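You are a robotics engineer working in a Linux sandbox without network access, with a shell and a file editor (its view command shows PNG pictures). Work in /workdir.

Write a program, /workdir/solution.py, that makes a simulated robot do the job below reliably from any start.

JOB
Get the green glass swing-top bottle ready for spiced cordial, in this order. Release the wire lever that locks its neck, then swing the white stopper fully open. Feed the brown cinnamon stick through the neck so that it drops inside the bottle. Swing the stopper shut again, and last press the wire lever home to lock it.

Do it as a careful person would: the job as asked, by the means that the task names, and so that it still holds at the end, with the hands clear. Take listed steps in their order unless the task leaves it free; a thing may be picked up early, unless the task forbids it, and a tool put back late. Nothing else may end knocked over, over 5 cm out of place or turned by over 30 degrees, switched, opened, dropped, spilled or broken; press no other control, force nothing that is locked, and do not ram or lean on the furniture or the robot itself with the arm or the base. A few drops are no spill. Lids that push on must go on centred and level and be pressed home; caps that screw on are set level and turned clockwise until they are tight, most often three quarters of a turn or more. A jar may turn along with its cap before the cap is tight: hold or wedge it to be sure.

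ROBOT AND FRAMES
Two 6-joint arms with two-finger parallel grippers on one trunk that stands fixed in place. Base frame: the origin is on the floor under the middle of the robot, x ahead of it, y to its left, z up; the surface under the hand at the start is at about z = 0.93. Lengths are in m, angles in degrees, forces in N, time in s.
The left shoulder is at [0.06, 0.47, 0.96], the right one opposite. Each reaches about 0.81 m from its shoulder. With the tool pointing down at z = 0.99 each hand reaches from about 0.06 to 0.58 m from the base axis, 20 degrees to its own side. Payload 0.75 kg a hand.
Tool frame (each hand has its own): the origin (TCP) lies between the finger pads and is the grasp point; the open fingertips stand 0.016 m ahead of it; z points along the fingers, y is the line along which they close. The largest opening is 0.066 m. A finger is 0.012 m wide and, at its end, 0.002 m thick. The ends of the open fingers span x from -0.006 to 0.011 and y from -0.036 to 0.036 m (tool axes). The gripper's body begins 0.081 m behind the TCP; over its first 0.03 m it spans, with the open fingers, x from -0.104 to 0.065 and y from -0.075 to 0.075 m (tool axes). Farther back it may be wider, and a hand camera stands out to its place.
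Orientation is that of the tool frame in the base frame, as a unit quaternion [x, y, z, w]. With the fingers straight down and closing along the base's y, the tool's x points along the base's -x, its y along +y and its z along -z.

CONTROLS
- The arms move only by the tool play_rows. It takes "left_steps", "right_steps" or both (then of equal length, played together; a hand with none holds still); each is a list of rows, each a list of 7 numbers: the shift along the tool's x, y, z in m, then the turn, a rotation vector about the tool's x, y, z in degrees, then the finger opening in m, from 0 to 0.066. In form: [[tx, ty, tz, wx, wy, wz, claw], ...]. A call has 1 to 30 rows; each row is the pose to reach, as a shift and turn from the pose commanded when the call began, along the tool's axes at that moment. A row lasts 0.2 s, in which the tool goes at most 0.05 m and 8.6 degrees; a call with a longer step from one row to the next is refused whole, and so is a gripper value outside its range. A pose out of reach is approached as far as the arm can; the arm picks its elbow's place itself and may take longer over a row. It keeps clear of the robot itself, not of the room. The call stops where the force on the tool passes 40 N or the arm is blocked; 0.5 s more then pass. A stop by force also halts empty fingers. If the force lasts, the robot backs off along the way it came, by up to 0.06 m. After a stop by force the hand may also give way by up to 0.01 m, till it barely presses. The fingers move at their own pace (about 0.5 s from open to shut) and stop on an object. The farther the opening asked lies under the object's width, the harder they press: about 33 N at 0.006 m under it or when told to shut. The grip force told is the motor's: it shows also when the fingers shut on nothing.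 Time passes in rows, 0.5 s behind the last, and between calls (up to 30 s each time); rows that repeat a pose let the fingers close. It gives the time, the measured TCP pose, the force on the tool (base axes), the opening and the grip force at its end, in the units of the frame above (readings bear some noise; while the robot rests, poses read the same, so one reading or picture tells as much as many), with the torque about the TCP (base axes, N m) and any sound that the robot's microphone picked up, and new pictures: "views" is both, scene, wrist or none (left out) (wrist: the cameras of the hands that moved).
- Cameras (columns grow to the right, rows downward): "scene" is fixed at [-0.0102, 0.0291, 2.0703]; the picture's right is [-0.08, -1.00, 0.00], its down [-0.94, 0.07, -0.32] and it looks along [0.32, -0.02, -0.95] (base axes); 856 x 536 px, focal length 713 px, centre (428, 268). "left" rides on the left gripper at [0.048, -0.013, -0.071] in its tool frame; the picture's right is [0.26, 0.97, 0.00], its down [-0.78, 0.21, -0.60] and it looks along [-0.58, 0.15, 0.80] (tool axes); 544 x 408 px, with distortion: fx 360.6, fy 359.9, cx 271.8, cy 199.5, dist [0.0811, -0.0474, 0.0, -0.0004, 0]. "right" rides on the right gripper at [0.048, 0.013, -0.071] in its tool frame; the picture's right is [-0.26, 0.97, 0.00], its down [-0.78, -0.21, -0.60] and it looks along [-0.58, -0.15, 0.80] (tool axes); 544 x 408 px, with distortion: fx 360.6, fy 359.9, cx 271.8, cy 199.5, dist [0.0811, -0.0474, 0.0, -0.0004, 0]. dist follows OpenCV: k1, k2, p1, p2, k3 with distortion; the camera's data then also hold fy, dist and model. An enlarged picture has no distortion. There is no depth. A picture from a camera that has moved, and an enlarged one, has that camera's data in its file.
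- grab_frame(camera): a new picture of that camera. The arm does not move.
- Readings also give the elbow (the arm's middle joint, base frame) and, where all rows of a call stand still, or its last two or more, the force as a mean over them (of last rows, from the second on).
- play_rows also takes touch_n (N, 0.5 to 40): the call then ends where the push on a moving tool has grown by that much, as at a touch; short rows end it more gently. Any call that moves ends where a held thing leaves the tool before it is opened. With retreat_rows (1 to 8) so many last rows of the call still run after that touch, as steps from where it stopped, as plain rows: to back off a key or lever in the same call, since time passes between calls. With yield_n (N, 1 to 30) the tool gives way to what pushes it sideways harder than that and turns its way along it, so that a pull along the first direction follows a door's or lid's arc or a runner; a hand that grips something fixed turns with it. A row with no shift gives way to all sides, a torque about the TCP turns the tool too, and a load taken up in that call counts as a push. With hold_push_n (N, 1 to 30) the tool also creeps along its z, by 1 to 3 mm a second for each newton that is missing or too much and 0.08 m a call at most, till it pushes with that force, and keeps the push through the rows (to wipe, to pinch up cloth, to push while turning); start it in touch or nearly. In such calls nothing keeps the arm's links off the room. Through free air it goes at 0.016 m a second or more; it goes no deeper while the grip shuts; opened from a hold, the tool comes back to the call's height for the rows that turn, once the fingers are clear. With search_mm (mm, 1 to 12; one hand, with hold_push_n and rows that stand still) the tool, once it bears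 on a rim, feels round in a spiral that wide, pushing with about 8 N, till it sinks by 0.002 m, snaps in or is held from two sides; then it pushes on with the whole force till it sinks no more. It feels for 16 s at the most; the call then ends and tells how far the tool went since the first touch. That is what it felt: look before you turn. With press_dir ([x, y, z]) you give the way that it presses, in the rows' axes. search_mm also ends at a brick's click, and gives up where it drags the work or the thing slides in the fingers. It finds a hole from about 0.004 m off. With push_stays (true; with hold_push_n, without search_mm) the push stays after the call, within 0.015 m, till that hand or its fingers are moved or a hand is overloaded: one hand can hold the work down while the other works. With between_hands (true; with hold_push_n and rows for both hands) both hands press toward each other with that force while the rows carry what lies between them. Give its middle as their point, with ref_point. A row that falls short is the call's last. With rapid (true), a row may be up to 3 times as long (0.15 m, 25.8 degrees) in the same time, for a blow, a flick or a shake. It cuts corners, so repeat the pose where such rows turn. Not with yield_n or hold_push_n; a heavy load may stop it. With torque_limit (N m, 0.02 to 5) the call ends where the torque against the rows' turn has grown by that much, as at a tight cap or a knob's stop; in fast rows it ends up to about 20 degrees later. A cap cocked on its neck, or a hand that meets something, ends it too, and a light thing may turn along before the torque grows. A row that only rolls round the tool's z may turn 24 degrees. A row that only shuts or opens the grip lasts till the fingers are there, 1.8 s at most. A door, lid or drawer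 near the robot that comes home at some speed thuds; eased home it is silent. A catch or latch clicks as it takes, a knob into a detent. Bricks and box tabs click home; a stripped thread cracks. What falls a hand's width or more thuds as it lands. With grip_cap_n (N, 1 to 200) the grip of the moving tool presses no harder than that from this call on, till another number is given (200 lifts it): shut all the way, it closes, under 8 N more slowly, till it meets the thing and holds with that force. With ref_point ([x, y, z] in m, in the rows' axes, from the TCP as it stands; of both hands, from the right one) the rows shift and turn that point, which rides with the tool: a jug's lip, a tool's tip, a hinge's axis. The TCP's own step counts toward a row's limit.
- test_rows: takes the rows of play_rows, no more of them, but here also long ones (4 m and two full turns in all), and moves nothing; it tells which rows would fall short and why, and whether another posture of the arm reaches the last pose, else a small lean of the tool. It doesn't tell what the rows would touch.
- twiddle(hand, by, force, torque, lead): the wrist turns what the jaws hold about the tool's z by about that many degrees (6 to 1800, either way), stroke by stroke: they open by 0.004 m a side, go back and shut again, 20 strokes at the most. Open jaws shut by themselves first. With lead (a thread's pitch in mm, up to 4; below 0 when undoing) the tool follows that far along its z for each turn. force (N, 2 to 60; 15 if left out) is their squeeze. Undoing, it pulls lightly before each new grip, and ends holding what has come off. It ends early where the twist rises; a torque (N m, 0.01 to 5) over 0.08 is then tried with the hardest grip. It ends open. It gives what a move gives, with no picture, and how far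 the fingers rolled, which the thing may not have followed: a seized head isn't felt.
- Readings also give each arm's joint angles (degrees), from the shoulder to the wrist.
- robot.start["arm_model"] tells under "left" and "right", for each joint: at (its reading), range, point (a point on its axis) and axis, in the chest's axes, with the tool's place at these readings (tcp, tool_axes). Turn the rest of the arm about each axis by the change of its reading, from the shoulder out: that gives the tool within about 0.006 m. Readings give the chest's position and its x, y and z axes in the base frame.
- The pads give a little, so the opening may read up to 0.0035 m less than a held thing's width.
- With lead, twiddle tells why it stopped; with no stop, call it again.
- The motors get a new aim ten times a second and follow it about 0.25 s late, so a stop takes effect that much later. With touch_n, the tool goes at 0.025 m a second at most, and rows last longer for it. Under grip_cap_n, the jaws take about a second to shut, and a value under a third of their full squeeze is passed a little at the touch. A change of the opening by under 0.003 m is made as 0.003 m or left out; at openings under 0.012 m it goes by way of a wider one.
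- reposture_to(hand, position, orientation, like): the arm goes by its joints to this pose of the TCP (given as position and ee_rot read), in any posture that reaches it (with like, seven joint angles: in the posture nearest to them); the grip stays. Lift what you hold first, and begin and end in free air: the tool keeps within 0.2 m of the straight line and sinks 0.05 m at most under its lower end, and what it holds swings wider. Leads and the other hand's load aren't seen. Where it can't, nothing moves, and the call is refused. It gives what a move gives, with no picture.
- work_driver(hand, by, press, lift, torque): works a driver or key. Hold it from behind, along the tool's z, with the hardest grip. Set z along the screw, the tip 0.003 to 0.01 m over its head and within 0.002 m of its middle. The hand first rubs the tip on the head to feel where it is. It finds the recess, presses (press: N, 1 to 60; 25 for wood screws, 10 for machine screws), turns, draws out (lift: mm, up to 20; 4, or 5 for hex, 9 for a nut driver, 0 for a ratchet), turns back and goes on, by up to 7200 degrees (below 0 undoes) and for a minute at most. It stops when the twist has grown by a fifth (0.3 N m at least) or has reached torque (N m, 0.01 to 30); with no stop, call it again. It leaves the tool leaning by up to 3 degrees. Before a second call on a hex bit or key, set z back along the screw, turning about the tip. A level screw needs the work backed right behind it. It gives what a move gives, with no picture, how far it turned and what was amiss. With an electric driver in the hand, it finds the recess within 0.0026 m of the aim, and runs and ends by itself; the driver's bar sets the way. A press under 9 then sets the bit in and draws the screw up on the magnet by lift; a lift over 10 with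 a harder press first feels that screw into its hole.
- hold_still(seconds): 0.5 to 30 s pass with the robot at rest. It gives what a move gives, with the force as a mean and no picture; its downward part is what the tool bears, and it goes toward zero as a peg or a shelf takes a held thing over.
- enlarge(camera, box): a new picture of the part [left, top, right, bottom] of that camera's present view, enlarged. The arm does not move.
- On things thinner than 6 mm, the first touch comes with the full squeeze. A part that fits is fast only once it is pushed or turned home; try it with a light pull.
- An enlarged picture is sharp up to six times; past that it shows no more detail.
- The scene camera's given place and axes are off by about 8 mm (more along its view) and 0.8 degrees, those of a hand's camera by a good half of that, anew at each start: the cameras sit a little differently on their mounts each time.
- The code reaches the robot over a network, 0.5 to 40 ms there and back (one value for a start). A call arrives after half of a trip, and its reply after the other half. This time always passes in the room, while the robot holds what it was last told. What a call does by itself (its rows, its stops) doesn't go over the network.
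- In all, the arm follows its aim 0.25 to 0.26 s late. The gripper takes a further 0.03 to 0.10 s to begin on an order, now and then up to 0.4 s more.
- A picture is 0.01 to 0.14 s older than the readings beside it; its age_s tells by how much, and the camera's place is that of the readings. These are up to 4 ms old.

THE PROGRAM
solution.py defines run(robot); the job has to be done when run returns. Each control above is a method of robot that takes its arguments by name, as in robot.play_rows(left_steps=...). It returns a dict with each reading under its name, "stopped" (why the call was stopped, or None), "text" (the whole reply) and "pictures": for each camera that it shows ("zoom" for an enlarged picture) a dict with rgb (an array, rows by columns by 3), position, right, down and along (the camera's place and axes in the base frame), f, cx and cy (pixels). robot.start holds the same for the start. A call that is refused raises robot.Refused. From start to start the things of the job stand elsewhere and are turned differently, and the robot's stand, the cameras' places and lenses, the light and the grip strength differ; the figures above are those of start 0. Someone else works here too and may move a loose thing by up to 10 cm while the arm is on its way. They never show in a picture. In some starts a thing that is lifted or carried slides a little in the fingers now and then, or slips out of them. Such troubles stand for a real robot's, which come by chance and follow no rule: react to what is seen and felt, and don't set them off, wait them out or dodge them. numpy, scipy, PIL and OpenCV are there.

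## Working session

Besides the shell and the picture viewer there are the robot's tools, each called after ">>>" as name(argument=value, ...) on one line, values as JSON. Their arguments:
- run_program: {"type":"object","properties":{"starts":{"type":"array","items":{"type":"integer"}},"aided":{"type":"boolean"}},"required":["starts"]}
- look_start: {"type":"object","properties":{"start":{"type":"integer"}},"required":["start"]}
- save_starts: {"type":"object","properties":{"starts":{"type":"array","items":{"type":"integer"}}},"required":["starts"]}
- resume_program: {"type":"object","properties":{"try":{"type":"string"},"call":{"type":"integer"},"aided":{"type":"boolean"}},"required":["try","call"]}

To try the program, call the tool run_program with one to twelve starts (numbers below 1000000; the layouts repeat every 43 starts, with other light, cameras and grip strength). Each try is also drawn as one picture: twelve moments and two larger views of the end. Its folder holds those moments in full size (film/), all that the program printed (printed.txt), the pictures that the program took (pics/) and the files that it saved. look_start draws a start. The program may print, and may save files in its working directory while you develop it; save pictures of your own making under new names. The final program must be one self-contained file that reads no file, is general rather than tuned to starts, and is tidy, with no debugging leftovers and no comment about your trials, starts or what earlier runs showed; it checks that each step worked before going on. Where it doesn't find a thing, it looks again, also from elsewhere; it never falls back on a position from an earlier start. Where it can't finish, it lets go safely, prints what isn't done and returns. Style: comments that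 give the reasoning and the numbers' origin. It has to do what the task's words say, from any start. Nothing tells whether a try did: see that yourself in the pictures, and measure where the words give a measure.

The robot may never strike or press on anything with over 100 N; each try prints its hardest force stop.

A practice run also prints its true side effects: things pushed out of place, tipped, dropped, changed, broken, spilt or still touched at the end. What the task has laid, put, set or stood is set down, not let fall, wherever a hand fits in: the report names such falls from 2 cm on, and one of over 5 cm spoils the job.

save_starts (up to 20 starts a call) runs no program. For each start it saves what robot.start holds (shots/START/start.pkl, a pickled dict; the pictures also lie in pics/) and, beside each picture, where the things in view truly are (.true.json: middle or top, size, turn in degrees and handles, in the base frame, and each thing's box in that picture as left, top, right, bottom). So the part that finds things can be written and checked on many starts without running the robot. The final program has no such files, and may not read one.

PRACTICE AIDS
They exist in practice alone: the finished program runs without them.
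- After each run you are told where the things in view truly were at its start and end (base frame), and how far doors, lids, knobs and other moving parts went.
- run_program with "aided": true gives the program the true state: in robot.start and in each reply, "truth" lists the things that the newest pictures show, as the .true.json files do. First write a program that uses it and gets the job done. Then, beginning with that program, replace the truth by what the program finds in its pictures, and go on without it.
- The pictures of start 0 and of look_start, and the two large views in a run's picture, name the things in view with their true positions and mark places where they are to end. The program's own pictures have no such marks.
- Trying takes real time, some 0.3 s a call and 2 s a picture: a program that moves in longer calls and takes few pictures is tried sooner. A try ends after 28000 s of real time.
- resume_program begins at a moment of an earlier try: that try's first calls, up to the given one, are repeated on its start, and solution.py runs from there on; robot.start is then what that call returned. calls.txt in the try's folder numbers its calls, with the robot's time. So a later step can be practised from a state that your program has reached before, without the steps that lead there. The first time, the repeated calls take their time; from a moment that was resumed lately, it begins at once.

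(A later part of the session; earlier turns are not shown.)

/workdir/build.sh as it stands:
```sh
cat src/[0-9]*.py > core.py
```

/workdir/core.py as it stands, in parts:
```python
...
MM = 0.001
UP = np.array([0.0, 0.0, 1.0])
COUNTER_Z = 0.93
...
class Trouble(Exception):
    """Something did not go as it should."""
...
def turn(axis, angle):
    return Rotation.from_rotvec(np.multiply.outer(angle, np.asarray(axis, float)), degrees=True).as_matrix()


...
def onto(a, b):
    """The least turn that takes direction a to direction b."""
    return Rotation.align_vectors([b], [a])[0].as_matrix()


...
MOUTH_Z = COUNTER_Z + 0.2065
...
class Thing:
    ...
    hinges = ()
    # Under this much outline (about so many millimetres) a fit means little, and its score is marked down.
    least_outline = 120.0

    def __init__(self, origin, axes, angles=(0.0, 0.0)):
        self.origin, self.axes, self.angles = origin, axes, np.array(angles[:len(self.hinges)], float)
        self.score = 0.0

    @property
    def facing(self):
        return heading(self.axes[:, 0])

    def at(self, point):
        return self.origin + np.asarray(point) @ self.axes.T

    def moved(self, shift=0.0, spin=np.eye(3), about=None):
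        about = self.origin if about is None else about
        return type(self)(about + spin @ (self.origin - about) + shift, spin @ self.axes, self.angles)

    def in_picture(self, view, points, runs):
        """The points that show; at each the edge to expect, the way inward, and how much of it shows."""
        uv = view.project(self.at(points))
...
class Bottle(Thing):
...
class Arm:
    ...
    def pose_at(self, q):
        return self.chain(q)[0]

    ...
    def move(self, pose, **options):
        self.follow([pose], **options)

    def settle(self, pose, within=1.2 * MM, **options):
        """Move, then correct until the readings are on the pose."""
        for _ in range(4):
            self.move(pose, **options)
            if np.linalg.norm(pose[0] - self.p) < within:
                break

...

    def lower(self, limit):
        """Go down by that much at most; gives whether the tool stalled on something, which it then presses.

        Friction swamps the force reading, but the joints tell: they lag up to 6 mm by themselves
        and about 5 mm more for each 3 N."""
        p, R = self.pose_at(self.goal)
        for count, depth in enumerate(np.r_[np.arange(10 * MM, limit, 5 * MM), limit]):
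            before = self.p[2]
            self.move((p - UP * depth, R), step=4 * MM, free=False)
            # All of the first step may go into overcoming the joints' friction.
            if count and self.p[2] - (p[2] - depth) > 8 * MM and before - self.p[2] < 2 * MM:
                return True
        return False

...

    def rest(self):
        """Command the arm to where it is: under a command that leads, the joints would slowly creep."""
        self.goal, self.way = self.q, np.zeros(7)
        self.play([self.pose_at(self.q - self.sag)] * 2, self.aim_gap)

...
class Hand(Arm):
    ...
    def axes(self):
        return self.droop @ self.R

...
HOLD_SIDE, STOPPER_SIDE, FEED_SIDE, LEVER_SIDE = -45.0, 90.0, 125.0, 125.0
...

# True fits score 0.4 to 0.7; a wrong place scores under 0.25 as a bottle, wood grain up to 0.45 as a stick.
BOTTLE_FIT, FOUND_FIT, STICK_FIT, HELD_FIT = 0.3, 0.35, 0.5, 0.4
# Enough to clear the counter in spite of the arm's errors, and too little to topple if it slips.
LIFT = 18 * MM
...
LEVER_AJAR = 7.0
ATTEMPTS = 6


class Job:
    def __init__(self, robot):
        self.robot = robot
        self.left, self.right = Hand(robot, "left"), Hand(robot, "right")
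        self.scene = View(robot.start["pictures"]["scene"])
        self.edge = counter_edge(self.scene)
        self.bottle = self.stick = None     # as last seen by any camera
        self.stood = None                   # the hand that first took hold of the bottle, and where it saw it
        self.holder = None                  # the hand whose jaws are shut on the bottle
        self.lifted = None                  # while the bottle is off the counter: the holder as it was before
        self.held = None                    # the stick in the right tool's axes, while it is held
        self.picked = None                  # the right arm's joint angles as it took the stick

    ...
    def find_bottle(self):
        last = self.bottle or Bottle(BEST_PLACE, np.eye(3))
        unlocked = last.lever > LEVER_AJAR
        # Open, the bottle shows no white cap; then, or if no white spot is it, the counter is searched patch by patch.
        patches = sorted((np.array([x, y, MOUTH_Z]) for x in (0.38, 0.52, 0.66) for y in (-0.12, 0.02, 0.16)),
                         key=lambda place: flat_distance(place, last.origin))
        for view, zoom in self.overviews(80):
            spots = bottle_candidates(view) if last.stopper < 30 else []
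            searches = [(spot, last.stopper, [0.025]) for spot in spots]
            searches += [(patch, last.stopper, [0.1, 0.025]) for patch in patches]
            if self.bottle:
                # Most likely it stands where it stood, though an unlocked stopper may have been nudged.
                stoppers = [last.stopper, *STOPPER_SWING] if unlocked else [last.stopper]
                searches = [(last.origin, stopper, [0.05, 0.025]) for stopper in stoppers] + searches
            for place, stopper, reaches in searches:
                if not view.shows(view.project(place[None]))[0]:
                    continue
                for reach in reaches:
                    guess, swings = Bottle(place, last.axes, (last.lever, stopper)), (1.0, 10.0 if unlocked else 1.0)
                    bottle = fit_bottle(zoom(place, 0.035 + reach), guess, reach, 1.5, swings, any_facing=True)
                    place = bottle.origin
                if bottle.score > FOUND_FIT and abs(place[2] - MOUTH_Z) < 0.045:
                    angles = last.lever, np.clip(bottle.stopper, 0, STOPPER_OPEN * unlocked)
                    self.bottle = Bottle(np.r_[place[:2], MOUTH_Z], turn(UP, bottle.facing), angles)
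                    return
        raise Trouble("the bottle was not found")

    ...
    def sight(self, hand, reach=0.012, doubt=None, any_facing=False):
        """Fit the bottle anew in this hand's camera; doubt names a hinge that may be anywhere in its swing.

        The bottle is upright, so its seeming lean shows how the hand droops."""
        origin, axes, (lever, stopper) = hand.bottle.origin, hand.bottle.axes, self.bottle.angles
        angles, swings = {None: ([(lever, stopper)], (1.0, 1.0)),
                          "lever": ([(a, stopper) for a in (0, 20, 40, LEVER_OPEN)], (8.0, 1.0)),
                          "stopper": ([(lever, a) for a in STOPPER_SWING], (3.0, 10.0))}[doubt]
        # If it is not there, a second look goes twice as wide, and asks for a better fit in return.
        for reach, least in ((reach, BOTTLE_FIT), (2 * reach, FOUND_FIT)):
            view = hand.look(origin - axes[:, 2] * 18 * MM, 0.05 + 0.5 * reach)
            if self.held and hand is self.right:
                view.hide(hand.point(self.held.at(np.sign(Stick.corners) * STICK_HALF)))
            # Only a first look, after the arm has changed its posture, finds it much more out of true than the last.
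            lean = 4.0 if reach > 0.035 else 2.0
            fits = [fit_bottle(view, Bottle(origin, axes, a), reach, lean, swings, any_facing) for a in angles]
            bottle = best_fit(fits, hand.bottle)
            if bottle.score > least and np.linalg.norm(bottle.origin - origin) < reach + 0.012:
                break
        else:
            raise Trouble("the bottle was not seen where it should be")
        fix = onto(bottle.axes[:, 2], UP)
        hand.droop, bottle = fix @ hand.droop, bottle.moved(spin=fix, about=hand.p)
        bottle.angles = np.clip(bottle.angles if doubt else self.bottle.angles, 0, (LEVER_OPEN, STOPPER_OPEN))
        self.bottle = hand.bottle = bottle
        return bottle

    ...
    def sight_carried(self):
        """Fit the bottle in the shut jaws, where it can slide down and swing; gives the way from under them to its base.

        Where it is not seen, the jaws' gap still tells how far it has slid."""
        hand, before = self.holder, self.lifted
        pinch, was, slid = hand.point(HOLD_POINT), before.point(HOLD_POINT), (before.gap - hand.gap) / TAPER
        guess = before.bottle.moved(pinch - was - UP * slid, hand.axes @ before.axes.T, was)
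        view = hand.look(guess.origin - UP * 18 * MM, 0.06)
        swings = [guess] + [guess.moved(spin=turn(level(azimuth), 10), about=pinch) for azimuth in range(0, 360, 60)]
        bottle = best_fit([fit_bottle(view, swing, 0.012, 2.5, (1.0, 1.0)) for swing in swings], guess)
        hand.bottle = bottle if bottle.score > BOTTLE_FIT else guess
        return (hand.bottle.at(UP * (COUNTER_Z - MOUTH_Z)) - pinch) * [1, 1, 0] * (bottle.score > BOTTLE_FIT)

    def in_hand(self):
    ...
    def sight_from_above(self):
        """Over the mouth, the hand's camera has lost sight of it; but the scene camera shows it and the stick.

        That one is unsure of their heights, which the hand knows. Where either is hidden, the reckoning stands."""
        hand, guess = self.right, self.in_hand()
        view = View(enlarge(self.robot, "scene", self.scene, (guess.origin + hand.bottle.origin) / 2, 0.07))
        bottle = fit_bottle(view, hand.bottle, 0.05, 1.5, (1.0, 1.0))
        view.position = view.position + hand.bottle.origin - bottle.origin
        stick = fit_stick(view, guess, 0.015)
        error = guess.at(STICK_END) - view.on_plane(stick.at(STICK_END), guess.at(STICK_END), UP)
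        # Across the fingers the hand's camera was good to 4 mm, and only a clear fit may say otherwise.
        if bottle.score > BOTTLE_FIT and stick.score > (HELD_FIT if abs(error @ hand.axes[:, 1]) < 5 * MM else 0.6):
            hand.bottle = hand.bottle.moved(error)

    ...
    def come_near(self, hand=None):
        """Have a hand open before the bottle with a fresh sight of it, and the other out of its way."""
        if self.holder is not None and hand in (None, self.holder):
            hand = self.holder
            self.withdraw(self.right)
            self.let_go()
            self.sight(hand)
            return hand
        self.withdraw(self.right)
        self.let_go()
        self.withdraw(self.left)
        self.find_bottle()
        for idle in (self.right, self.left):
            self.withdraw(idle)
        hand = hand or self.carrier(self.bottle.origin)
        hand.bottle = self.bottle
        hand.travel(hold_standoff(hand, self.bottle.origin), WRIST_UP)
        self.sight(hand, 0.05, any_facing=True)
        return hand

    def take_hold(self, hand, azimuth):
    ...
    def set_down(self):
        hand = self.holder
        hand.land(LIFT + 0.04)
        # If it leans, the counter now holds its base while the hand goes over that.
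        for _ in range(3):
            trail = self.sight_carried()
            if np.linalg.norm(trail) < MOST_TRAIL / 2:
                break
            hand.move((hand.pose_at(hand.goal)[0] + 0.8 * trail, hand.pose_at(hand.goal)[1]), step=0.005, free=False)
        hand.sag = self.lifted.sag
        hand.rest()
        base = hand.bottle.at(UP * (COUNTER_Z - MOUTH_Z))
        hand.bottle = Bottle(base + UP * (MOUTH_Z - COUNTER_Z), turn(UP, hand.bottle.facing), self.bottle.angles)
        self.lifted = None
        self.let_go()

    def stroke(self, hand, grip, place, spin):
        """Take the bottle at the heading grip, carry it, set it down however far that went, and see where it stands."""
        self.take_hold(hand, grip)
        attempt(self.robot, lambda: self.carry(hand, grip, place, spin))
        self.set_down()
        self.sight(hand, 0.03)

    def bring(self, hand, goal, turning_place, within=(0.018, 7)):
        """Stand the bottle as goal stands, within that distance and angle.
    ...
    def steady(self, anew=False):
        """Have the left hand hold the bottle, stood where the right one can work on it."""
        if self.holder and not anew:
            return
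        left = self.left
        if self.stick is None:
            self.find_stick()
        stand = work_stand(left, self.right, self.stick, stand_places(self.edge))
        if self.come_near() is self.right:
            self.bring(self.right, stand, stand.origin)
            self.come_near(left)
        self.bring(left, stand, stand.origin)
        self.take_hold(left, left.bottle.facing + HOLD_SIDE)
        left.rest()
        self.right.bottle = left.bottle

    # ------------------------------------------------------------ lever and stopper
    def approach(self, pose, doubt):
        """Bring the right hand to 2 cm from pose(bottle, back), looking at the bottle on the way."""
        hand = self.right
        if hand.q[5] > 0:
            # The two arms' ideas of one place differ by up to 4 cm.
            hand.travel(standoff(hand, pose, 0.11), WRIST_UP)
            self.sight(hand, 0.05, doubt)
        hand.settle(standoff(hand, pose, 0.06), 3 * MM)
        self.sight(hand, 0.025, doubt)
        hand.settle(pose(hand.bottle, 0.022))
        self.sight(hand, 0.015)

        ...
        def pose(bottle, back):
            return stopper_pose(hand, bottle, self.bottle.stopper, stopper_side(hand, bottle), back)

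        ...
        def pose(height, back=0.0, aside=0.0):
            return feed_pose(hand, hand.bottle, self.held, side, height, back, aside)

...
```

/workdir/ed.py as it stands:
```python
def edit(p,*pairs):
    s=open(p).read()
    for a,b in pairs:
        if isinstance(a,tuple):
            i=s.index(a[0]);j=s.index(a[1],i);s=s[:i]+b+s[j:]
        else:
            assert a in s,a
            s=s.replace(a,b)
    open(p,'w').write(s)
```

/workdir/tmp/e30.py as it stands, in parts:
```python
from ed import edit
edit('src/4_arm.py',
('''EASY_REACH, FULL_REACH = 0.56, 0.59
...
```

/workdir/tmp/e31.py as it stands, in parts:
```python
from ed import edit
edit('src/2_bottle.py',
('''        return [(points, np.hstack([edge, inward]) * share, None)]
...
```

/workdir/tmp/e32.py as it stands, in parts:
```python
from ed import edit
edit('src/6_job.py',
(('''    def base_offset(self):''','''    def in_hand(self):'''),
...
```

```bash
cd /workdir && cat > tmp/e33.py <<'E'
from ed import edit
edit('src/4_arm.py',
(('''    def lower(self, limit):''','''    def rest(self):'''),
'''    def lower(self, limit, slack=10 * MM):
        """Go down by that much at most; gives whether the tool stalled on something, which it then presses.

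        Friction swamps the force reading, but the joints tell: under way they lag up to 6 mm by themselves
        and about 5 mm more for each 3 N. Before they get under way, they may lag by the slack."""
        (p, R), lag = self.pose_at(self.goal), slack
        for depth in np.r_[np.arange(10 * MM, limit, 5 * MM), limit]:
            before = self.p[2]
            self.move((p - UP * depth, R), step=4 * MM, free=False)
            if before - self.p[2] > 3.5 * MM:
                lag = 8 * MM
            elif before - self.p[2] < 2 * MM and self.p[2] - (p[2] - depth) > lag:
                return True
        return False

    def land(self, limit):
        # After lifting, the shoulder's command has up to 2.5 degrees to go back before the joint follows.
        if not self.lower(limit, slack=22 * MM):
            raise Trouble("the counter was not felt")

'''))
edit('src/6_job.py',
('''BOTTLE_FIT, FOUND_FIT, STICK_FIT, HELD_FIT = 0.3, 0.35, 0.5, 0.4
''','''STICK_FIT, HELD_FIT = 0.5, 0.4
'''),
('''# True fits score 0.4 to 0.7; a wrong place scores under 0.25 as a bottle, wood grain up to 0.45 as a stick.
''','''# The lying stick fits with 0.55 to 0.8, wood grain with up to 0.5; half hidden in the fingers it fits less well.
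'''),
('''ATTEMPTS = 6

''','''ATTEMPTS = 6


def bottle_fit(reach):
    """The score needed of a bottle sought within reach (m): the wider the search, the better its chance fits.

    These go from 0.2 to 0.3. True ones are 0.4 to 0.7, or down to 0.26 from between the jaws."""
    return np.interp(reach, (0.012, 0.1), (0.24, 0.35))

'''),
('''bottle.score > FOUND_FIT and''','''bottle.score > bottle_fit(0.1) and'''),
('''        # If it is not there, a second look goes twice as wide, and asks for a better fit in return.
        for reach, least in ((reach, BOTTLE_FIT), (2 * reach, FOUND_FIT)):
''','''        # If it is not there, a second look goes twice as wide.
        for reach in (reach, 2 * reach):
'''),
('''bottle.score > least and''','''bottle.score > bottle_fit(reach) and'''),
('''        hand.bottle = bottle if bottle.score > BOTTLE_FIT else guess
        return (hand.bottle.at(UP * (COUNTER_Z - MOUTH_Z)) - pinch) * [1, 1, 0] * (bottle.score > BOTTLE_FIT)
''','''        seen = bottle.score > bottle_fit(0.03)
        hand.bottle = bottle if seen else guess
        return (bottle.base - pinch) * [1, 1, 0] if seen else np.zeros(3)
'''),
('''bottle.score > BOTTLE_FIT and stick''','''bottle.score > bottle_fit(0.05) and stick'''),
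('''        base = hand.bottle.at(UP * (COUNTER_Z - MOUTH_Z))
        hand.bottle = Bottle(base + UP * (MOUTH_Z - COUNTER_Z), turn(UP, hand.bottle.facing), self.bottle.angles)
''','''        hand.bottle = hand.bottle.moved(spin=onto(hand.bottle.axes[:, 2], UP), about=hand.bottle.base)
'''),
('''            hand.move((hand.pose_at(hand.goal)[0] + 0.8 * trail, hand.pose_at(hand.goal)[1]), step=0.005, free=False)
''','''            p, R = hand.pose_at(hand.goal)
            hand.move((p + 0.8 * trail, R), step=0.005, free=False)
'''),
('''        self.sight(hand, 0.05, any_facing=True)''','''        self.sight(hand, 0.05, "lever", any_facing=True)'''),
('''        self.set_down()
        self.sight(hand, 0.03)
''','''        self.set_down()
        # Should it have slipped, a finger may have caught the lever.
        self.sight(hand, 0.03, "lever")
'''),
('''        self.bring(left, stand, stand.origin)
        self.take_hold(left, left.bottle.facing + HOLD_SIDE)
        left.rest()
        self.right.bottle = left.bottle
''','''        self.bring(left, stand.moved(-self.discord), stand.origin - self.discord)
        self.take_hold(left, left.bottle.facing + HOLD_SIDE)
        left.rest()
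        self.right.bottle = left.bottle.moved(self.discord)
'''),
('''        self.sight(hand, 0.025, doubt)
        hand.settle(pose(hand.bottle, 0.022))
''','''        self.discord = (self.sight(hand, 0.025, doubt).origin - self.left.bottle.origin) * [1, 1, 0]
        hand.settle(pose(hand.bottle, 0.022))
'''),
('''            # The two arms' ideas of one place differ by up to 4 cm.
''',''),
('''        self.holder = None                  #''','''        self.discord = np.zeros(3)          # from where the left hand sees it to where the right does: up to 4 cm
        self.holder = None                  #'''))
edit('src/2_bottle.py',
('''    @property
    def lever(self):''','''    @property
    def base(self):
        return self.at(UP * (COUNTER_Z - MOUTH_Z))

    @property
    def lever(self):'''))
E
PYTHONPATH=. python tmp/e33.py && sh build.sh && grep -n "BOTTLE_FIT\|FOUND_FIT" core.py; python -c "import core"; cut -c1-150 runs/029_start14/log.txt | grep -v "^#[0-9]* [a-z_]*$" | grep -v base | sed 's/  */ /g' | awk -F'[# ]' '$2>=56 && $2<=75'; awk -F'[# ]' '$2>=70 && $2<=76' runs/029_start14/moves.txt | cut -c1-140; sed -n '/def put_back/,/def clear_right/p' core.py
```

```text
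#63 v18 d [38 12 5] [ 516 75 1136] tilt [-2.1 1.5] psi -31 L-1 S-1 =0.63 | L-0 S-0 [ 513 76 1033] y-32 t1
#66 v19 d [-1 1 0] [ 515 75 1140] tilt [ 1.3 -3.2] psi -33 L1 S-1 =0.61 | L-0 S-0 [ 513 76 1033] y-32 t1
#71 v20 d [0 0 2] [ 515 76 1136] tilt [-0.9 2.8] psi -34 L1 S-0 =0.60 | L0 S-0 [ 513 77 1033] y-32 t1
#75 TROUBLE release_lever the right arm cannot reach that far
#70 r p=[0.5349 0.0245 1.1308] e=[-0.9 -0.2 10.6] gap=0.066 q=[ 31.  49.  -0.  38. -89. -61.   0.] sag=[ 0.   2.3  0.  -0.2 -0.7 -0.1  0.6] 
#72 r p=[0.5351 0.0406 1.1349] e=[ 0.6 -5.5 10.1] gap=0.066 q=[ 33.  52.  -0.  31. -95. -58.   6.] sag=[-0.3  1.5  0.   0.2 -0.2 -0.3 -0.2] 
#73 r p=[0.5373 0.0426 1.1308] e=[ 2.8 -3.5  6. ] gap=0.0658 q=[ 33.  52.  -0.  31. -96. -57.   7.] sag=[-0.6  0.9  0.   0.6 -0.3  0.1 -0.1]
#74 r p=[0.5315 0.0485 1.1255] e=[-3.   2.4  0.7] gap=0.0658 q=[ 34.  53.   0.  31. -96. -58.   7.] sag=[-0.3  0.7  0.   0.8 -0.3  0.2 -0.4]
#75 r p=[0.5316 0.0479 1.1248] e=[-2.9  1.8 -0. ] gap=0.066 q=[ 34.  53.   0.  31. -95. -58.   7.] sag=[-0.1  0.7  0.   0.9 -0.1  0.  -0.7] 
#75 r p=[0.5316 0.0479 1.1248] e=[-2.9  1.8 -0. ] gap=0.066 q=[ 34.  53.   0.  31. -95. -58.   7.] sag=[-0.1  0.7  0.   0.9 -0.1  0.  -0.7] 
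#76 r p=[ 0.5356 -0.0261  1.1248] e=[ 2.1  3.7 -9.8] gap=0.066 q=[ 27.  40.   0.  53. -90. -64.  -4.] sag=[ 0.   1.5  0.   0.1 -0.5 -0.2  0.
    def put_back(self):
        """Stand the bottle as it stood, with the hand that took it: the other's readings are off differently."""
        hand, stood = self.stood
        if self.bottle.lever > LEVER_AJAR:
            self.lock_lever()
        self.come_near(hand)
        # Half of the 5 cm and 30 degrees allowed; each stroke more would be another chance to slip.
        self.bring(hand, stood, stand_places(self.edge)[0], within=(0.025, 15))
        if self.sight(hand, doubt="lever").lever > LEVER_AJAR:
            raise Trouble("the lever has come open again")
        self.withdraw(hand)

    def clear_right(self):
```

```bash
cd /workdir && ls && wc -l src/* core.py && cat solution.py && cat build.sh && ls runs | tail -15
```

```text
__pycache__
build.sh
bundle.py
core.py
core_old.py
dbg.py
ed.py
fing.py
fing2.py
lib.py
old
pics
runs
shots
solution.py
src
start0
t1.py
t10.py
t11.py
t12.py
t13.py
t14.py
t15.py
t16.py
t17.py
t18.py
t19.py
t2.py
t20.py
t21.py
t22.py
t23.py
t24.py
t3.py
t4.py
t5.py
t6.py
t7.py
t8.py
t9.py
tmp
tools.py
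tune.py
   235 src/1_base.py
   301 src/2_bottle.py
    68 src/3_search.py
   277 src/4_arm.py
   247 src/5_poses.py
   657 src/6_job.py
  1785 core.py
  3570 total
import sys
sys.path.insert(0,'/workdir')
from dbg import *
def run(robot):
    robot=Tape(robot);hook()
    core.run(robot)
cat src/[0-9]*.py > core.py
026_start9
027_start12
028_start12
029_start0
029_start14
029_start20
029_start21
029_start25
029_start28
029_start30
029_start33
029_start34
029_start35
029_start36
029_start5
```

```bash
cd /workdir && cat src/6_job.py
```

```text
# ---------------------------------------------------------------- the job

# The lying stick fits with 0.55 to 0.8, wood grain with up to 0.5; half hidden in the fingers it fits less well.
STICK_FIT, HELD_FIT = 0.5, 0.4
# Enough to clear the counter in spite of the arm's errors, and too little to topple if it slips.
LIFT = 18 * MM
# The carried bottle's base may trail the jaws by this much, which is a lean of 9 degrees.
MOST_TRAIL = 22 * MM
# The jaws' full squeeze carries the bottle; about a third of it does for the cap and the brittle stick.
FULL_GRIP, LIGHT_GRIP = 200, 14
STICK_GAP = 5 * MM, 13 * MM
# The stick is let go once it is this far into the mouth.
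FED_DEPTH = 8 * MM
# Guesses for a stopper that may be anywhere in its swing; a fit finds it from 13 degrees off.
STOPPER_SWING = np.linspace(0, STOPPER_OPEN, 6)
# The lever's angle is seen to about 4 degrees.
LEVER_AJAR = 7.0
ATTEMPTS = 6


def bottle_fit(reach):
    """The score needed of a bottle sought within reach (m): the wider the search, the better its chance fits.

    These go from 0.2 to 0.3. True ones are 0.4 to 0.7, or down to 0.26 from between the jaws."""
    return np.interp(reach, (0.012, 0.1), (0.24, 0.35))


class Job:
    def __init__(self, robot):
        self.robot = robot
        self.left, self.right = Hand(robot, "left"), Hand(robot, "right")
        self.scene = View(robot.start["pictures"]["scene"])
        self.edge = counter_edge(self.scene)
        self.bottle = self.stick = None     # as last seen by any camera
        self.stood = None                   # the hand that first took hold of the bottle, and where it saw it
        self.discord = np.zeros(3)          # from where the left hand sees it to where the right does: up to 4 cm
        self.holder = None                  # the hand whose jaws are shut on the bottle
        self.lifted = None                  # while the bottle is off the counter: the holder as it was before
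        self.held = None                    # the stick in the right tool's axes, while it is held
        self.picked = None                  # the right arm's joint angles as it took the stick

    # ------------------------------------------------------------ finding things

    def scene_overview(self):
        """A picture of the counter, and a way to enlarge parts of it."""
        return (View(self.robot.grab_frame(camera="scene")["pictures"]["scene"]),
                lambda point, half: View(enlarge(self.robot, "scene", self.scene, point, half)))

    def overviews(self, bend):
        """The scene camera's overview; then, as the wall cupboard may hide things from it, those of the free hands.

        They look out from their home postures, which pass above the bottle, with the wrist at that bend."""
        yield self.scene_overview()
        for hand in (self.right, self.left):
            if hand is not self.holder:
                self.withdraw(hand)
                for waist in (45, 15):
                    hand.glide(np.r_[waist, hand.home[1:5], bend, hand.home[6]])
                    yield hand.view_of(hand.grab()), hand.look
                hand.glide(hand.home)

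    def find_bottle(self):
        last = self.bottle or Bottle(BEST_PLACE, np.eye(3))
        unlocked = last.lever > LEVER_AJAR
        # Open, the bottle shows no white cap; then, or if no white spot is it, the counter is searched patch by patch.
        patches = sorted((np.array([x, y, MOUTH_Z]) for x in (0.38, 0.52, 0.66) for y in (-0.12, 0.02, 0.16)),
                         key=lambda place: flat_distance(place, last.origin))
        for view, zoom in self.overviews(80):
            spots = bottle_candidates(view) if last.stopper < 30 else []
            searches = [(spot, last.stopper, [0.025]) for spot in spots]
            searches += [(patch, last.stopper, [0.1, 0.025]) for patch in patches]
            if self.bottle:
                # Most likely it stands where it stood, though an unlocked stopper may have been nudged.
                stoppers = [last.stopper, *STOPPER_SWING] if unlocked else [last.stopper]
                searches = [(last.origin, stopper, [0.05, 0.025]) for stopper in stoppers] + searches
            for place, stopper, reaches in searches:
                if not view.shows(view.project(place[None]))[0]:
                    continue
                for reach in reaches:
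                    guess, swings = Bottle(place, last.axes, (last.lever, stopper)), (1.0, 10.0 if unlocked else 1.0)
                    bottle = fit_bottle(zoom(place, 0.035 + reach), guess, reach, 1.5, swings, any_facing=True)
                    place = bottle.origin
                if bottle.score > bottle_fit(0.1) and abs(place[2] - MOUTH_Z) < 0.045:
                    angles = last.lever, np.clip(bottle.stopper, 0, STOPPER_OPEN * unlocked)
                    self.bottle = Bottle(np.r_[place[:2], MOUTH_Z], turn(UP, bottle.facing), angles)
                    return
        raise Trouble("the bottle was not found")

    def stick_in(self, view, zoom):
        """The stick lying on the counter in this picture, or None."""
        for guess in stick_candidates(view):
            close = zoom(guess.origin, 0.06)
            stick = fit_stick(close, guess, 0.012)
            in_bottle = self.bottle and flat_distance(stick.origin, self.bottle.origin) < 0.03
            if stick.score > STICK_FIT and stick.stands_out(close) and not in_bottle:
                return Stick(close.on_plane(stick.origin, guess.origin, UP), turn(UP, stick.facing))
        return None

    def find_stick(self):
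        self.stick = next(filter(None, (self.stick_in(*overview) for overview in self.overviews(105))), None)
        if self.stick is None:
            raise Trouble("the cinnamon stick was not found")

    def sight(self, hand, reach=0.012, doubt=None, any_facing=False):
        """Fit the bottle anew in this hand's camera; doubt names a hinge that may be anywhere in its swing.

        The bottle is upright, so its seeming lean shows how the hand droops."""
        origin, axes, (lever, stopper) = hand.bottle.origin, hand.bottle.axes, self.bottle.angles
        angles, swings = {None: ([(lever, stopper)], (1.0, 1.0)),
                          "lever": ([(a, stopper) for a in (0, 20, 40, LEVER_OPEN)], (8.0, 1.0)),
                          "stopper": ([(lever, a) for a in STOPPER_SWING], (3.0, 10.0))}[doubt]
        # If it is not there, a second look goes twice as wide.
        for reach in (reach, 2 * reach):
            view = hand.look(origin - axes[:, 2] * 18 * MM, 0.05 + 0.5 * reach)
            if self.held and hand is self.right:
                view.hide(hand.point(self.held.at(np.sign(Stick.corners) * STICK_HALF)))
            # Only a first look, after the arm has changed its posture, finds it much more out of true than the last.
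            lean = 4.0 if reach > 0.035 else 2.0
            fits = [fit_bottle(view, Bottle(origin, axes, a), reach, lean, swings, any_facing) for a in angles]
            bottle = best_fit(fits, hand.bottle)
            if bottle.score > bottle_fit(reach) and np.linalg.norm(bottle.origin - origin) < reach + 0.012:
                break
        else:
            raise Trouble("the bottle was not seen where it should be")
        fix = onto(bottle.axes[:, 2], UP)
        hand.droop, bottle = fix @ hand.droop, bottle.moved(spin=fix, about=hand.p)
        bottle.angles = np.clip(bottle.angles if doubt else self.bottle.angles, 0, (LEVER_OPEN, STOPPER_OPEN))
        self.bottle = hand.bottle = bottle
        return bottle

    def sight_stick(self, guess, reach):
        """Fit the lying stick in the right hand's camera; if it is not there, twice as wide but more strictly."""
        for wide in (1, 2):
            view = self.right.look(guess.origin, 0.045 + wide * reach)
            stick = fit_stick(view, guess, wide * reach)
            if stick.score > STICK_FIT and (wide == 1 or stick.stands_out(view)):
                return stick
        raise Trouble("the stick was not seen where it should be")

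    def sight_carried(self):
        """Fit the bottle in the shut jaws, where it can slide down and swing; gives the way from under them to its base.

        Where it is not seen, the jaws' gap still tells how far it has slid."""
        hand, before = self.holder, self.lifted
        pinch, was, slid = hand.point(HOLD_POINT), before.point(HOLD_POINT), (before.gap - hand.gap) / TAPER
        guess = before.bottle.moved(pinch - was - UP * slid, hand.axes @ before.axes.T, was)
        view = hand.look(guess.origin - UP * 18 * MM, 0.06)
        swings = [guess] + [guess.moved(spin=turn(level(azimuth), 10), about=pinch) for azimuth in range(0, 360, 60)]
        bottle = best_fit([fit_bottle(view, swing, 0.012, 2.5, (1.0, 1.0)) for swing in swings], guess)
        seen = bottle.score > bottle_fit(0.03)
        hand.bottle = bottle if seen else guess
        return (bottle.base - pinch) * [1, 1, 0] if seen else np.zeros(3)

    def in_hand(self):
        """The held stick where the right hand reckons it to be."""
        if not STICK_GAP[0] < self.right.gap < STICK_GAP[1]:
            raise Trouble("the stick is not in the fingers")
        return HeldStick(self.right.point(self.held.origin), self.right.axes @ self.held.axes)

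    def sight_held(self):
        """See with the hand's camera whether the stick has swung about the pinch or slid along itself."""
        hand, guess = self.right, self.in_hand()
        view, pinch, across = hand.look(guess.origin, 0.06), hand.point(PINCH), hand.axes[:, 1]
        swings = [guess.moved(spin=turn(across, swing), about=pinch) for swing in range(-48, 49, 12)]
        stick = best_fit([fit_stick(view, swing, 0.02) for swing in swings], guess)
        if stick.score < STICK_FIT:
            raise Trouble("the stick was not seen in the fingers")
        # From here a swing is seen to some 5 degrees only, and a small one is more likely none.
        if stick.axes[:, 0] @ guess.axes[:, 0] < np.cos(np.radians(10)):
            guess = guess.moved(spin=onto(guess.axes[:, 0], stick.axes[:, 0]), about=pinch)
        end = STICK_END if view.shows(view.project(stick.at([STICK_END])))[0] else -STICK_END
        slide = (view.on_plane(stick.at(end), guess.origin, guess.axes[:, 2]) - guess.at(end)) @ guess.axes[:, 0]
        self.held = HeldStick((guess.at([slide, 0, 0]) - hand.p) @ hand.axes * [1, 0, 1], hand.axes.T @ guess.axes)

    def sight_from_above(self):
        """Over the mouth, the hand's camera has lost sight of it; but the scene camera shows it and the stick.

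        That one is unsure of their heights, which the hand knows. Where either is hidden, the reckoning stands."""
        hand, guess = self.right, self.in_hand()
        view = View(enlarge(self.robot, "scene", self.scene, (guess.origin + hand.bottle.origin) / 2, 0.07))
        bottle = fit_bottle(view, hand.bottle, 0.05, 1.5, (1.0, 1.0))
        view.position = view.position + hand.bottle.origin - bottle.origin
        stick = fit_stick(view, guess, 0.015)
        error = guess.at(STICK_END) - view.on_plane(stick.at(STICK_END), guess.at(STICK_END), UP)
        # Across the fingers the hand's camera was good to 4 mm, and only a clear fit may say otherwise.
        if bottle.score > bottle_fit(0.05) and stick.score > (HELD_FIT if abs(error @ hand.axes[:, 1]) < 5 * MM else 0.6):
            hand.bottle = hand.bottle.moved(error)

    def stick_behind_glass(self):
        """Whether the green glass tints the stick's end: that gives 0.34 and more here, bare cinnamon under 0.1."""
        stick = self.in_hand()
        view = self.right.look(stick.origin, 0.06)
        rgb = blur(view.rgb, 2)
        green = np.log((rgb[..., 1] + 3) / (rgb[..., 0] + 3))
        end, far = (view.project(stick.at(STICK_END - np.outer(np.linspace(*span, 9), [MM, 0, 0])))
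                    for span in ((1.5, 8), (45, 65)))
        end, far = (sample(green, uv)[view.shows(uv)] for uv in (end, far))
        return len(end) > 0 and len(far) > 0 and np.median(end) - np.median(far) > 0.2

    def stick_end(self):
        """The held stick's leading end, from the middle of the mouth."""
        return self.in_hand().at(STICK_END) - self.right.bottle.origin

    # ------------------------------------------------------------ moving the bottle

    def carrier(self, place):
        """The left hand moves the bottle, unless it is nearer to the right one and a strain (0.68 m) for the left."""
        left, right = (flat_distance(place, hand.shoulder) for hand in (self.left, self.right))
        return self.right if left > max(right, 0.68) else self.left

    def come_near(self, hand=None):
        """Have a hand open before the bottle with a fresh sight of it, and the other out of its way."""
        if self.holder is not None and hand in (None, self.holder):
            hand = self.holder
            self.withdraw(self.right)
            self.let_go()
            self.sight(hand)
            return hand
        self.withdraw(self.right)
        self.let_go()
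        self.withdraw(self.left)
        self.find_bottle()
        for idle in (self.right, self.left):
            self.withdraw(idle)
        hand = hand or self.carrier(self.bottle.origin)
        hand.bottle = self.bottle
        hand.travel(hold_standoff(hand, self.bottle.origin), WRIST_UP)
        self.sight(hand, 0.05, "lever", any_facing=True)
        return hand

    def take_hold(self, hand, azimuth):
        def distance():
            return flat_distance(hand.point(HOLD_POINT), hand.bottle.origin)

        def step_to(back, toward):
            expected = hand.bottle.origin
            hand.settle(hold_pose(hand, expected, toward, back), MM + 0.03 * back, step=0.01)
            if flat_distance(self.sight(hand, 0.012 + 0.2 * back).origin, expected) > 0.01 + 0.3 * back:
                raise Trouble("the bottle has been moved")

        # In short steps with a look after each: a push of 4 cm rocks a bottle that has
        # been moved meanwhile, but it takes nearly 6 cm at this height to topple it.
        now = heading(hand.axes[:, 2])
        while distance() > 0.09:
            step_to(max(distance() - 0.035, 0.07), now)
        if abs(azimuth - now) > 8:
            # Over a wide swivel the arm's error changes by more than the jaws clear the glass.
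            hand.follow([hold_pose(hand, hand.bottle.origin, toward, 0.07)
                         for toward in np.linspace(now, azimuth, int(abs(azimuth - now) / 5) + 2)], step=0.012, swing=6)
            self.sight(hand, 0.03)
        if distance() > 0.05:
            step_to(0.038, azimuth)
        # The open jaws clear the glass by 6 mm a side; shut off-centre they would tilt the bottle.
        for _ in range(3):
            step_to(0.0, azimuth)
            if np.linalg.norm(hand.point(HOLD_POINT) + UP * HOLD_DEPTH - hand.bottle.origin) < 3 * MM:
                break
        self.holder, self.stood = hand, self.stood or (hand, hand.bottle)
< truncated lines 259-338 >
... if self.stick is None:
            self.find_stick()
        stand = work_stand(left, self.right, self.stick, stand_places(self.edge))
        if self.come_near() is self.right:
            self.bring(self.right, stand, stand.origin)
            self.come_near(left)
        self.bring(left, stand.moved(-self.discord), stand.origin - self.discord)
        self.take_hold(left, left.bottle.facing + HOLD_SIDE)
        left.rest()
        self.right.bottle = left.bottle.moved(self.discord)

    # ------------------------------------------------------------ lever and stopper

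    def approach(self, pose, doubt):
        """Bring the right hand to 2 cm from pose(bottle, back), looking at the bottle on the way."""
        hand = self.right
        if hand.q[5] > 0:
            hand.travel(standoff(hand, pose, 0.11), WRIST_UP)
            self.sight(hand, 0.05, doubt)
        hand.settle(standoff(hand, pose, 0.06), 3 * MM)
        self.discord = (self.sight(hand, 0.025, doubt).origin - self.left.bottle.origin) * [1, 1, 0]
        hand.settle(pose(hand.bottle, 0.022))
        self.sight(hand, 0.015)

    def release_lever(self):
        self.steady()
        hand = self.right
        self.approach(lambda bottle, back: lever_pose(hand, bottle, *LEVER_LIFT[0], back), "lever")
        bottle = hand.bottle
        hand.settle(lever_pose(hand, bottle, *LEVER_LIFT[0]), step=0.006)
        hand.follow([lever_pose(hand, bottle, *point) for point in LEVER_LIFT[1:]], step=0.003, free=False)
        hand.follow([lever_pose(hand, bottle, *LEVER_LIFT[-2], back) for back in (0.0, 0.035)], step=0.008)
        if self.sight(hand, doubt="lever").lever < LEVER_OPEN - 5:
            raise Trouble("the lever did not come up")

    def swing_stopper(self, target):
        """Pinch the cap and roll it about its hinge, 5 degrees past the stop for the arm's softness."""
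        def room(angle):
            # Open, the cap lies close by the neck: one finger has to go in between them.
            return 0.032 if angle > 60 else 0.044

        def pose(bottle, back):
            return stopper_pose(hand, bottle, self.bottle.stopper, stopper_side(hand, bottle), back)

        self.steady()
        hand = self.right
        self.approach(pose, "stopper")
        bottle, side, way = hand.bottle, stopper_side(hand, hand.bottle), 1 if target else -1
        if abs(bottle.stopper - target) < 4:
            return
        hand.set_gap(room(bottle.stopper))
        hand.settle(pose(bottle, 0.0), step=0.006)
        hand.set_gap(0.0, grip_cap_n=LIGHT_GRIP)
        if abs(hand.gap - 0.022) > 0.005:
            raise Trouble("the fingers did not get the stopper")
        # The last 20 degrees go slowly, to ease it onto its stop.
        angles = np.r_[np.arange(bottle.stopper, target - 20 * way, 5 * way), target + way * np.arange(-20, 5, 2)]
        hand.follow([stopper_pose(hand, bottle, a, side) for a in angles if (a - bottle.stopper) * way > 0], swing=6, free=False)
        self.bottle.angles[1] = target
        hand.set_gap(room(target))
        hand.move(pose(bottle, 0.035), step=0.008)
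        hand.move(standoff(hand, pose, 0.06), gap=FULL_GAP)
        if abs(self.sight(hand, 0.02, "stopper").stopper - target) > 6:
            raise Trouble("the stopper did not go all the way")
        self.bottle.angles[1] = target

    def open_stopper(self):
        self.swing_stopper(STOPPER_OPEN)

    def shut_stopper(self):
        self.swing_stopper(0.0)

    def lock_lever(self):
        self.steady()
        hand, above = self.right, LEVER_OPEN + 14
        # It comes from a little below, or the lower finger would hide the cap from the camera.
        self.approach(lambda bottle, back: press_pose(hand, bottle, above, 0.4 * max(back - 0.022, 0), back), "lever")
        bottle = hand.bottle
        hand.settle(press_pose(hand, bottle, above), step=0.006)
        hand.sounds.clear()
        hand.follow([press_pose(hand, bottle, a) for a in np.arange(above - 4, -1, -5)], step=0.003, free=False)
        for down in np.arange(2, 16, 3) * MM:
            clicked = "click" in " ".join(hand.sounds)
            hand.move(press_pose(hand, bottle, 0, down), step=0.002, free=False)
            if clicked:
                break
        # Outward and back, not up: the finger may have slid off the bar and be below it.
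        hand.shift(bottle.axes[:, 0] * 0.01 - hand.axes[:, 2] * 0.03, step=0.008)
        hand.move(press_pose(hand, bottle, 15, back=0.04))
        if self.sight(hand, doubt="lever").lever > LEVER_AJAR:
            raise Trouble("the lever did not lock")
        self.bottle.angles[0] = 0.0

    # ------------------------------------------------------------ the stick

    def reach_stick(self):
        """Find the stick and set the right hand's fingertips down at it; gives the pick that this was for."""
        hand = self.right
        self.withdraw(hand)
        self.find_stick()
        pick = best_pick(hand, stick_choices(hand, self.stick), self.left.bottle, 0.02)
        if pick is None:
            self.steady(anew=True)
            pick = best_pick(hand, stick_choices(hand, self.stick), self.left.bottle, 0.01)
        if pick is None:
            raise Trouble("there is no room to pick up the stick")
        _, led, tilt, lean, how = pick
        stick = led if how != "rake" else self.stick
        offset, spin = led.origin - stick.origin, turn(UP, led.facing - stick.facing)
        hand.travel(pick_pose(hand, led, tilt, lean, 0.07), WRIST_DOWN)
        stick = self.sight_stick(stick, 0.04)
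        hand.settle(pick_pose(hand, stick.moved(offset, spin), tilt, lean, 0.025), 2 * MM)
        stick = self.sight_stick(stick, 0.012)
        p, R = pick_pose(hand, stick.moved(offset, spin), tilt, lean)
        # Half open, a leaning hand's lower finger meets the counter hardly before the other.
        hand.settle((p + UP * 0.018, R), gap=0.026 if how == "lift" else 0.036)
        hand.land(0.045)
        # The stick lies level, so its seeming slope is a tilt of the hand that the readings miss.
        return pick._replace(tilt=tilt - rise(stick.axes[:, 0]))

    def pick_stick(self):
        """Take the stick; one that lies too far away for that is first drawn nearer over the counter."""
        hand = self.right
        for _ in range(3):
            pick = self.reach_stick()
            if pick.how != "rake":
                hand.set_gap(0.0, grip_cap_n=LIGHT_GRIP)
            if pick.how == "lift":
                self.held, self.picked = as_picked(pick.tilt), hand.q
                hand.move(self.over_stick(), step=0.01)
                self.in_hand()
                return
            hand.rest()
            way = level(heading(hand.shoulder - hand.p)) * 0.1 - UP * 2 * MM
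            way[0] = max(way[0], self.edge + EDGE_MARGIN - self.stick.origin[0])
            hand.shift(way, step=0.008)
            hand.set_gap(0.036)
            hand.shift(UP * 0.04, step=0.01)
        raise Trouble("the stick could not be drawn within reach")

    def over_stick(self):
        """Clear of the counter where the stick was picked, and drawn in a little, as the arm may be at full stretch."""
        p, R = self.right.pose_at(self.picked)
        return p + UP * 0.02 - R[:, 2] * 0.04 + unit(self.right.shoulder - p) * 0.02, R

    def lay_stick(self):
        """Take the stick back to where it lay."""
        hand = self.right
        if flat_distance(hand.p, self.bottle.origin) < 0.06:
            hand.shift(UP * 0.03, step=0.006)
        self.back_off(hand, 0.16)
        hand.glide(hand.solve(self.over_stick(), self.picked), arch=0.04)
        p, R = hand.pose_at(self.picked)
        hand.settle((p + UP * 0.025, R), 3 * MM)
        hand.land(0.05)
        hand.rest()

    def feed_depth(self):
        """How deep the stick can go in while it is held, if it sits in the fingers well enough for that."""
        pitch = self.held.axes[2, 0]
        # The fingers, thicker farther back, stay 2 mm off the lip; more is needed if they point upward.
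        depth = stick_out(self.held) - 10 * MM + 14 * MM * min(pitch, 0)
        if depth < FED_DEPTH + MM or not -0.4 < pitch < 0.6:
            raise Trouble("the stick sits badly in the fingers")
        return min(depth, FED_DEPTH + 4 * MM)

    def enter_mouth(self, pose, back):
        """Centre the stick's end just over the mouth, or so far back from there, and lower it; gives whether it went in."""
        hand = self.right
        for look in range(4):
            hand.settle(pose(stick_out(self.held) + (6 if look else 12) * MM, back), step=0.004)
            if look < 2:
                self.sight_held()
            self.sight_from_above()
            depth = self.feed_depth()
            # The bore leaves the stick 5 mm a side.
            if look and flat_distance(self.stick_end() + hand.axes[:, 2] * back, 0) < 2.5 * MM:
                break
        for _ in range(2):
            if hand.lower(self.stick_end()[2] + depth):
                break
            attempt(self.robot, lambda: self.sight(hand))
            if self.stick_end()[2] < -FED_DEPTH:
                return flat_distance(self.stick_end(), 0) < 12 * MM and self.stick_behind_glass()
        return False

    def feed_stick(self):
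        if self.picked is not None:
            # A go that failed may have nudged the stopper.
            self.open_stopper()
        self.steady()
        self.pick_stick()
        hand = self.right
        side = feed_side(hand, hand.bottle, self.held) or FEED_SIDE - 10

        def pose(height, back=0.0, aside=0.0):
            return feed_pose(hand, hand.bottle, self.held, side, height, back, aside)

        # The hand turns level well away from the bottle, and all the way over the counter. On its way in it
        # keeps the mouth in the strip of its picture that neither the fingers nor the stick hide.
        ways_in = np.array([[-36, 160, 32], [-8, 80, 24], [4, 45, 14]]) * MM
        q = hand.posture(pose(*ways_in[0]), WRIST_DOWN, FULL_REACH)
        if q is None:
            raise Trouble("the stick cannot be brought upright to the mouth")
        hand.glide(q, arch=0.04)
        for way_in, reach in zip(ways_in, (0.05, 0.02, 0.012)):
            hand.settle(pose(*way_in), 2 * MM)
            self.sight(hand, reach)
        self.sight_held()
        self.feed_depth()
        hand.follow([pose(stick_out(self.held) + 14 * MM, back) for back in (0.045, 0.0)], step=0.012)
        # Should it land on the lip, the aim is most likely off along the fingers. Much farther in lies the bail.
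        for back in np.array([0, -5, 5, 0, 10]) * MM:
            if self.enter_mouth(pose, back):
                break
            hand.shift(UP * (14 * MM - self.stick_end()[2]), step=0.005)
        else:
            raise Trouble("the stick did not go into the mouth")
        self.drop_stick()

    def drop_stick(self):
        """Let go of the stick in the mouth. Its landing is not always heard, so the fingers feel that it has gone."""
        hand = self.right
        for _ in range(3):
            # Opened no wider than this, the fingers keep clear of the bail.
            hand.set_gap(0.017)
            hand.set_gap(0.0, grip_cap_n=LIGHT_GRIP)
            if hand.gap < STICK_GAP[0]:
                break
            hand.lower(4 * MM)
        else:
            raise Trouble("the stick is stuck in the neck")
        self.held = None
        hand.shift(UP * 0.015 - hand.axes[:, 2] * 0.04, step=0.01)
        self.withdraw(hand)
        astray = self.stick_in(*self.scene_overview())
        if astray and flat_distance(astray.origin, self.bottle.origin) > 0.06:
            raise Trouble("the stick fell beside the bottle")

    # ------------------------------------------------------------ finishing and recovering

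    def back_off(self, hand, distance):
        """Straight back from the bottle, if the hand is nearer to it than that."""
        short = distance - flat_distance(hand.p, self.bottle.origin) if self.bottle else 0.0
        if short > 0:
            hand.shift(UP * 0.01 - hand.axes[:, 2] * short, step=0.012)

    def withdraw(self, hand):
        """Home, out of the scene camera's way."""
        self.back_off(hand, 0.11)
        if hand.aim_gap < FULL_GAP and not (self.held and hand is self.right):
            hand.set_gap(FULL_GAP)
        hand.go_home()

    def put_back(self):
        """Stand the bottle as it stood, with the hand that took it: the other's readings are off differently."""
        hand, stood = self.stood
        if self.bottle.lever > LEVER_AJAR:
            self.lock_lever()
        self.come_near(hand)
        # Half of the 5 cm and 30 degrees allowed; each stroke more would be another chance to slip.
        self.bring(hand, stood, stand_places(self.edge)[0], within=(0.025, 15))
        if self.sight(hand, doubt="lever").lever > LEVER_AJAR:
            raise Trouble("the lever has come open again")
        self.withdraw(hand)

    def clear_right(self):
        hand = self.right
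        if self.held and STICK_GAP[0] < hand.gap < STICK_GAP[1]:
            self.lay_stick()
        self.held = None
        if hand.gap < 0.03:
            hand.set_gap(0.032)
        if hand.p[2] < COUNTER_Z + 0.05:
            hand.shift(UP * 0.02 - hand.axes[:, 2] * 0.04)
        self.withdraw(hand)

    def release_bottle(self):
        try:
            if self.lifted:
                self.set_down()
        finally:
            self.lifted = None
            self.let_go()

    def recover(self, thoroughly):
        """Get the right hand clear while the left one still steadies the bottle; then, if need be, that one too."""
        if self.lifted or self.holder is self.right:
            attempt(self.robot, self.release_bottle)
        attempt(self.robot, self.clear_right)
        if thoroughly or self.holder is None:
            attempt(self.robot, self.release_bottle)
            attempt(self.robot, lambda: self.withdraw(self.left))


def attempt(robot, action):
    """Do it; gives what went wrong, or None."""
    try:
        action()
    except (Trouble, robot.Refused) as trouble:
        return str(trouble)
    return None


def run(robot):
    job = Job(robot)
    steps = [("release the wire lever", job.release_lever), ("swing the stopper open", job.open_stopper),
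             ("drop the cinnamon stick into the bottle", job.feed_stick), ("swing the stopper shut", job.shut_stopper),
             ("press the wire lever home", job.lock_lever), ("put the bottle back", job.put_back)]
    for number, (name, step) in enumerate(steps):
        for failures in range(ATTEMPTS):
            trouble = attempt(robot, step)
            if trouble is None:
                break
            print(f"Could not {name}: {trouble}.")
            job.recover(thoroughly=failures % 2 == 1)
        else:
            print("Not done: " + "; ".join(name for name, _ in steps[number:]) + ".")
            return
    print("Done.")
```

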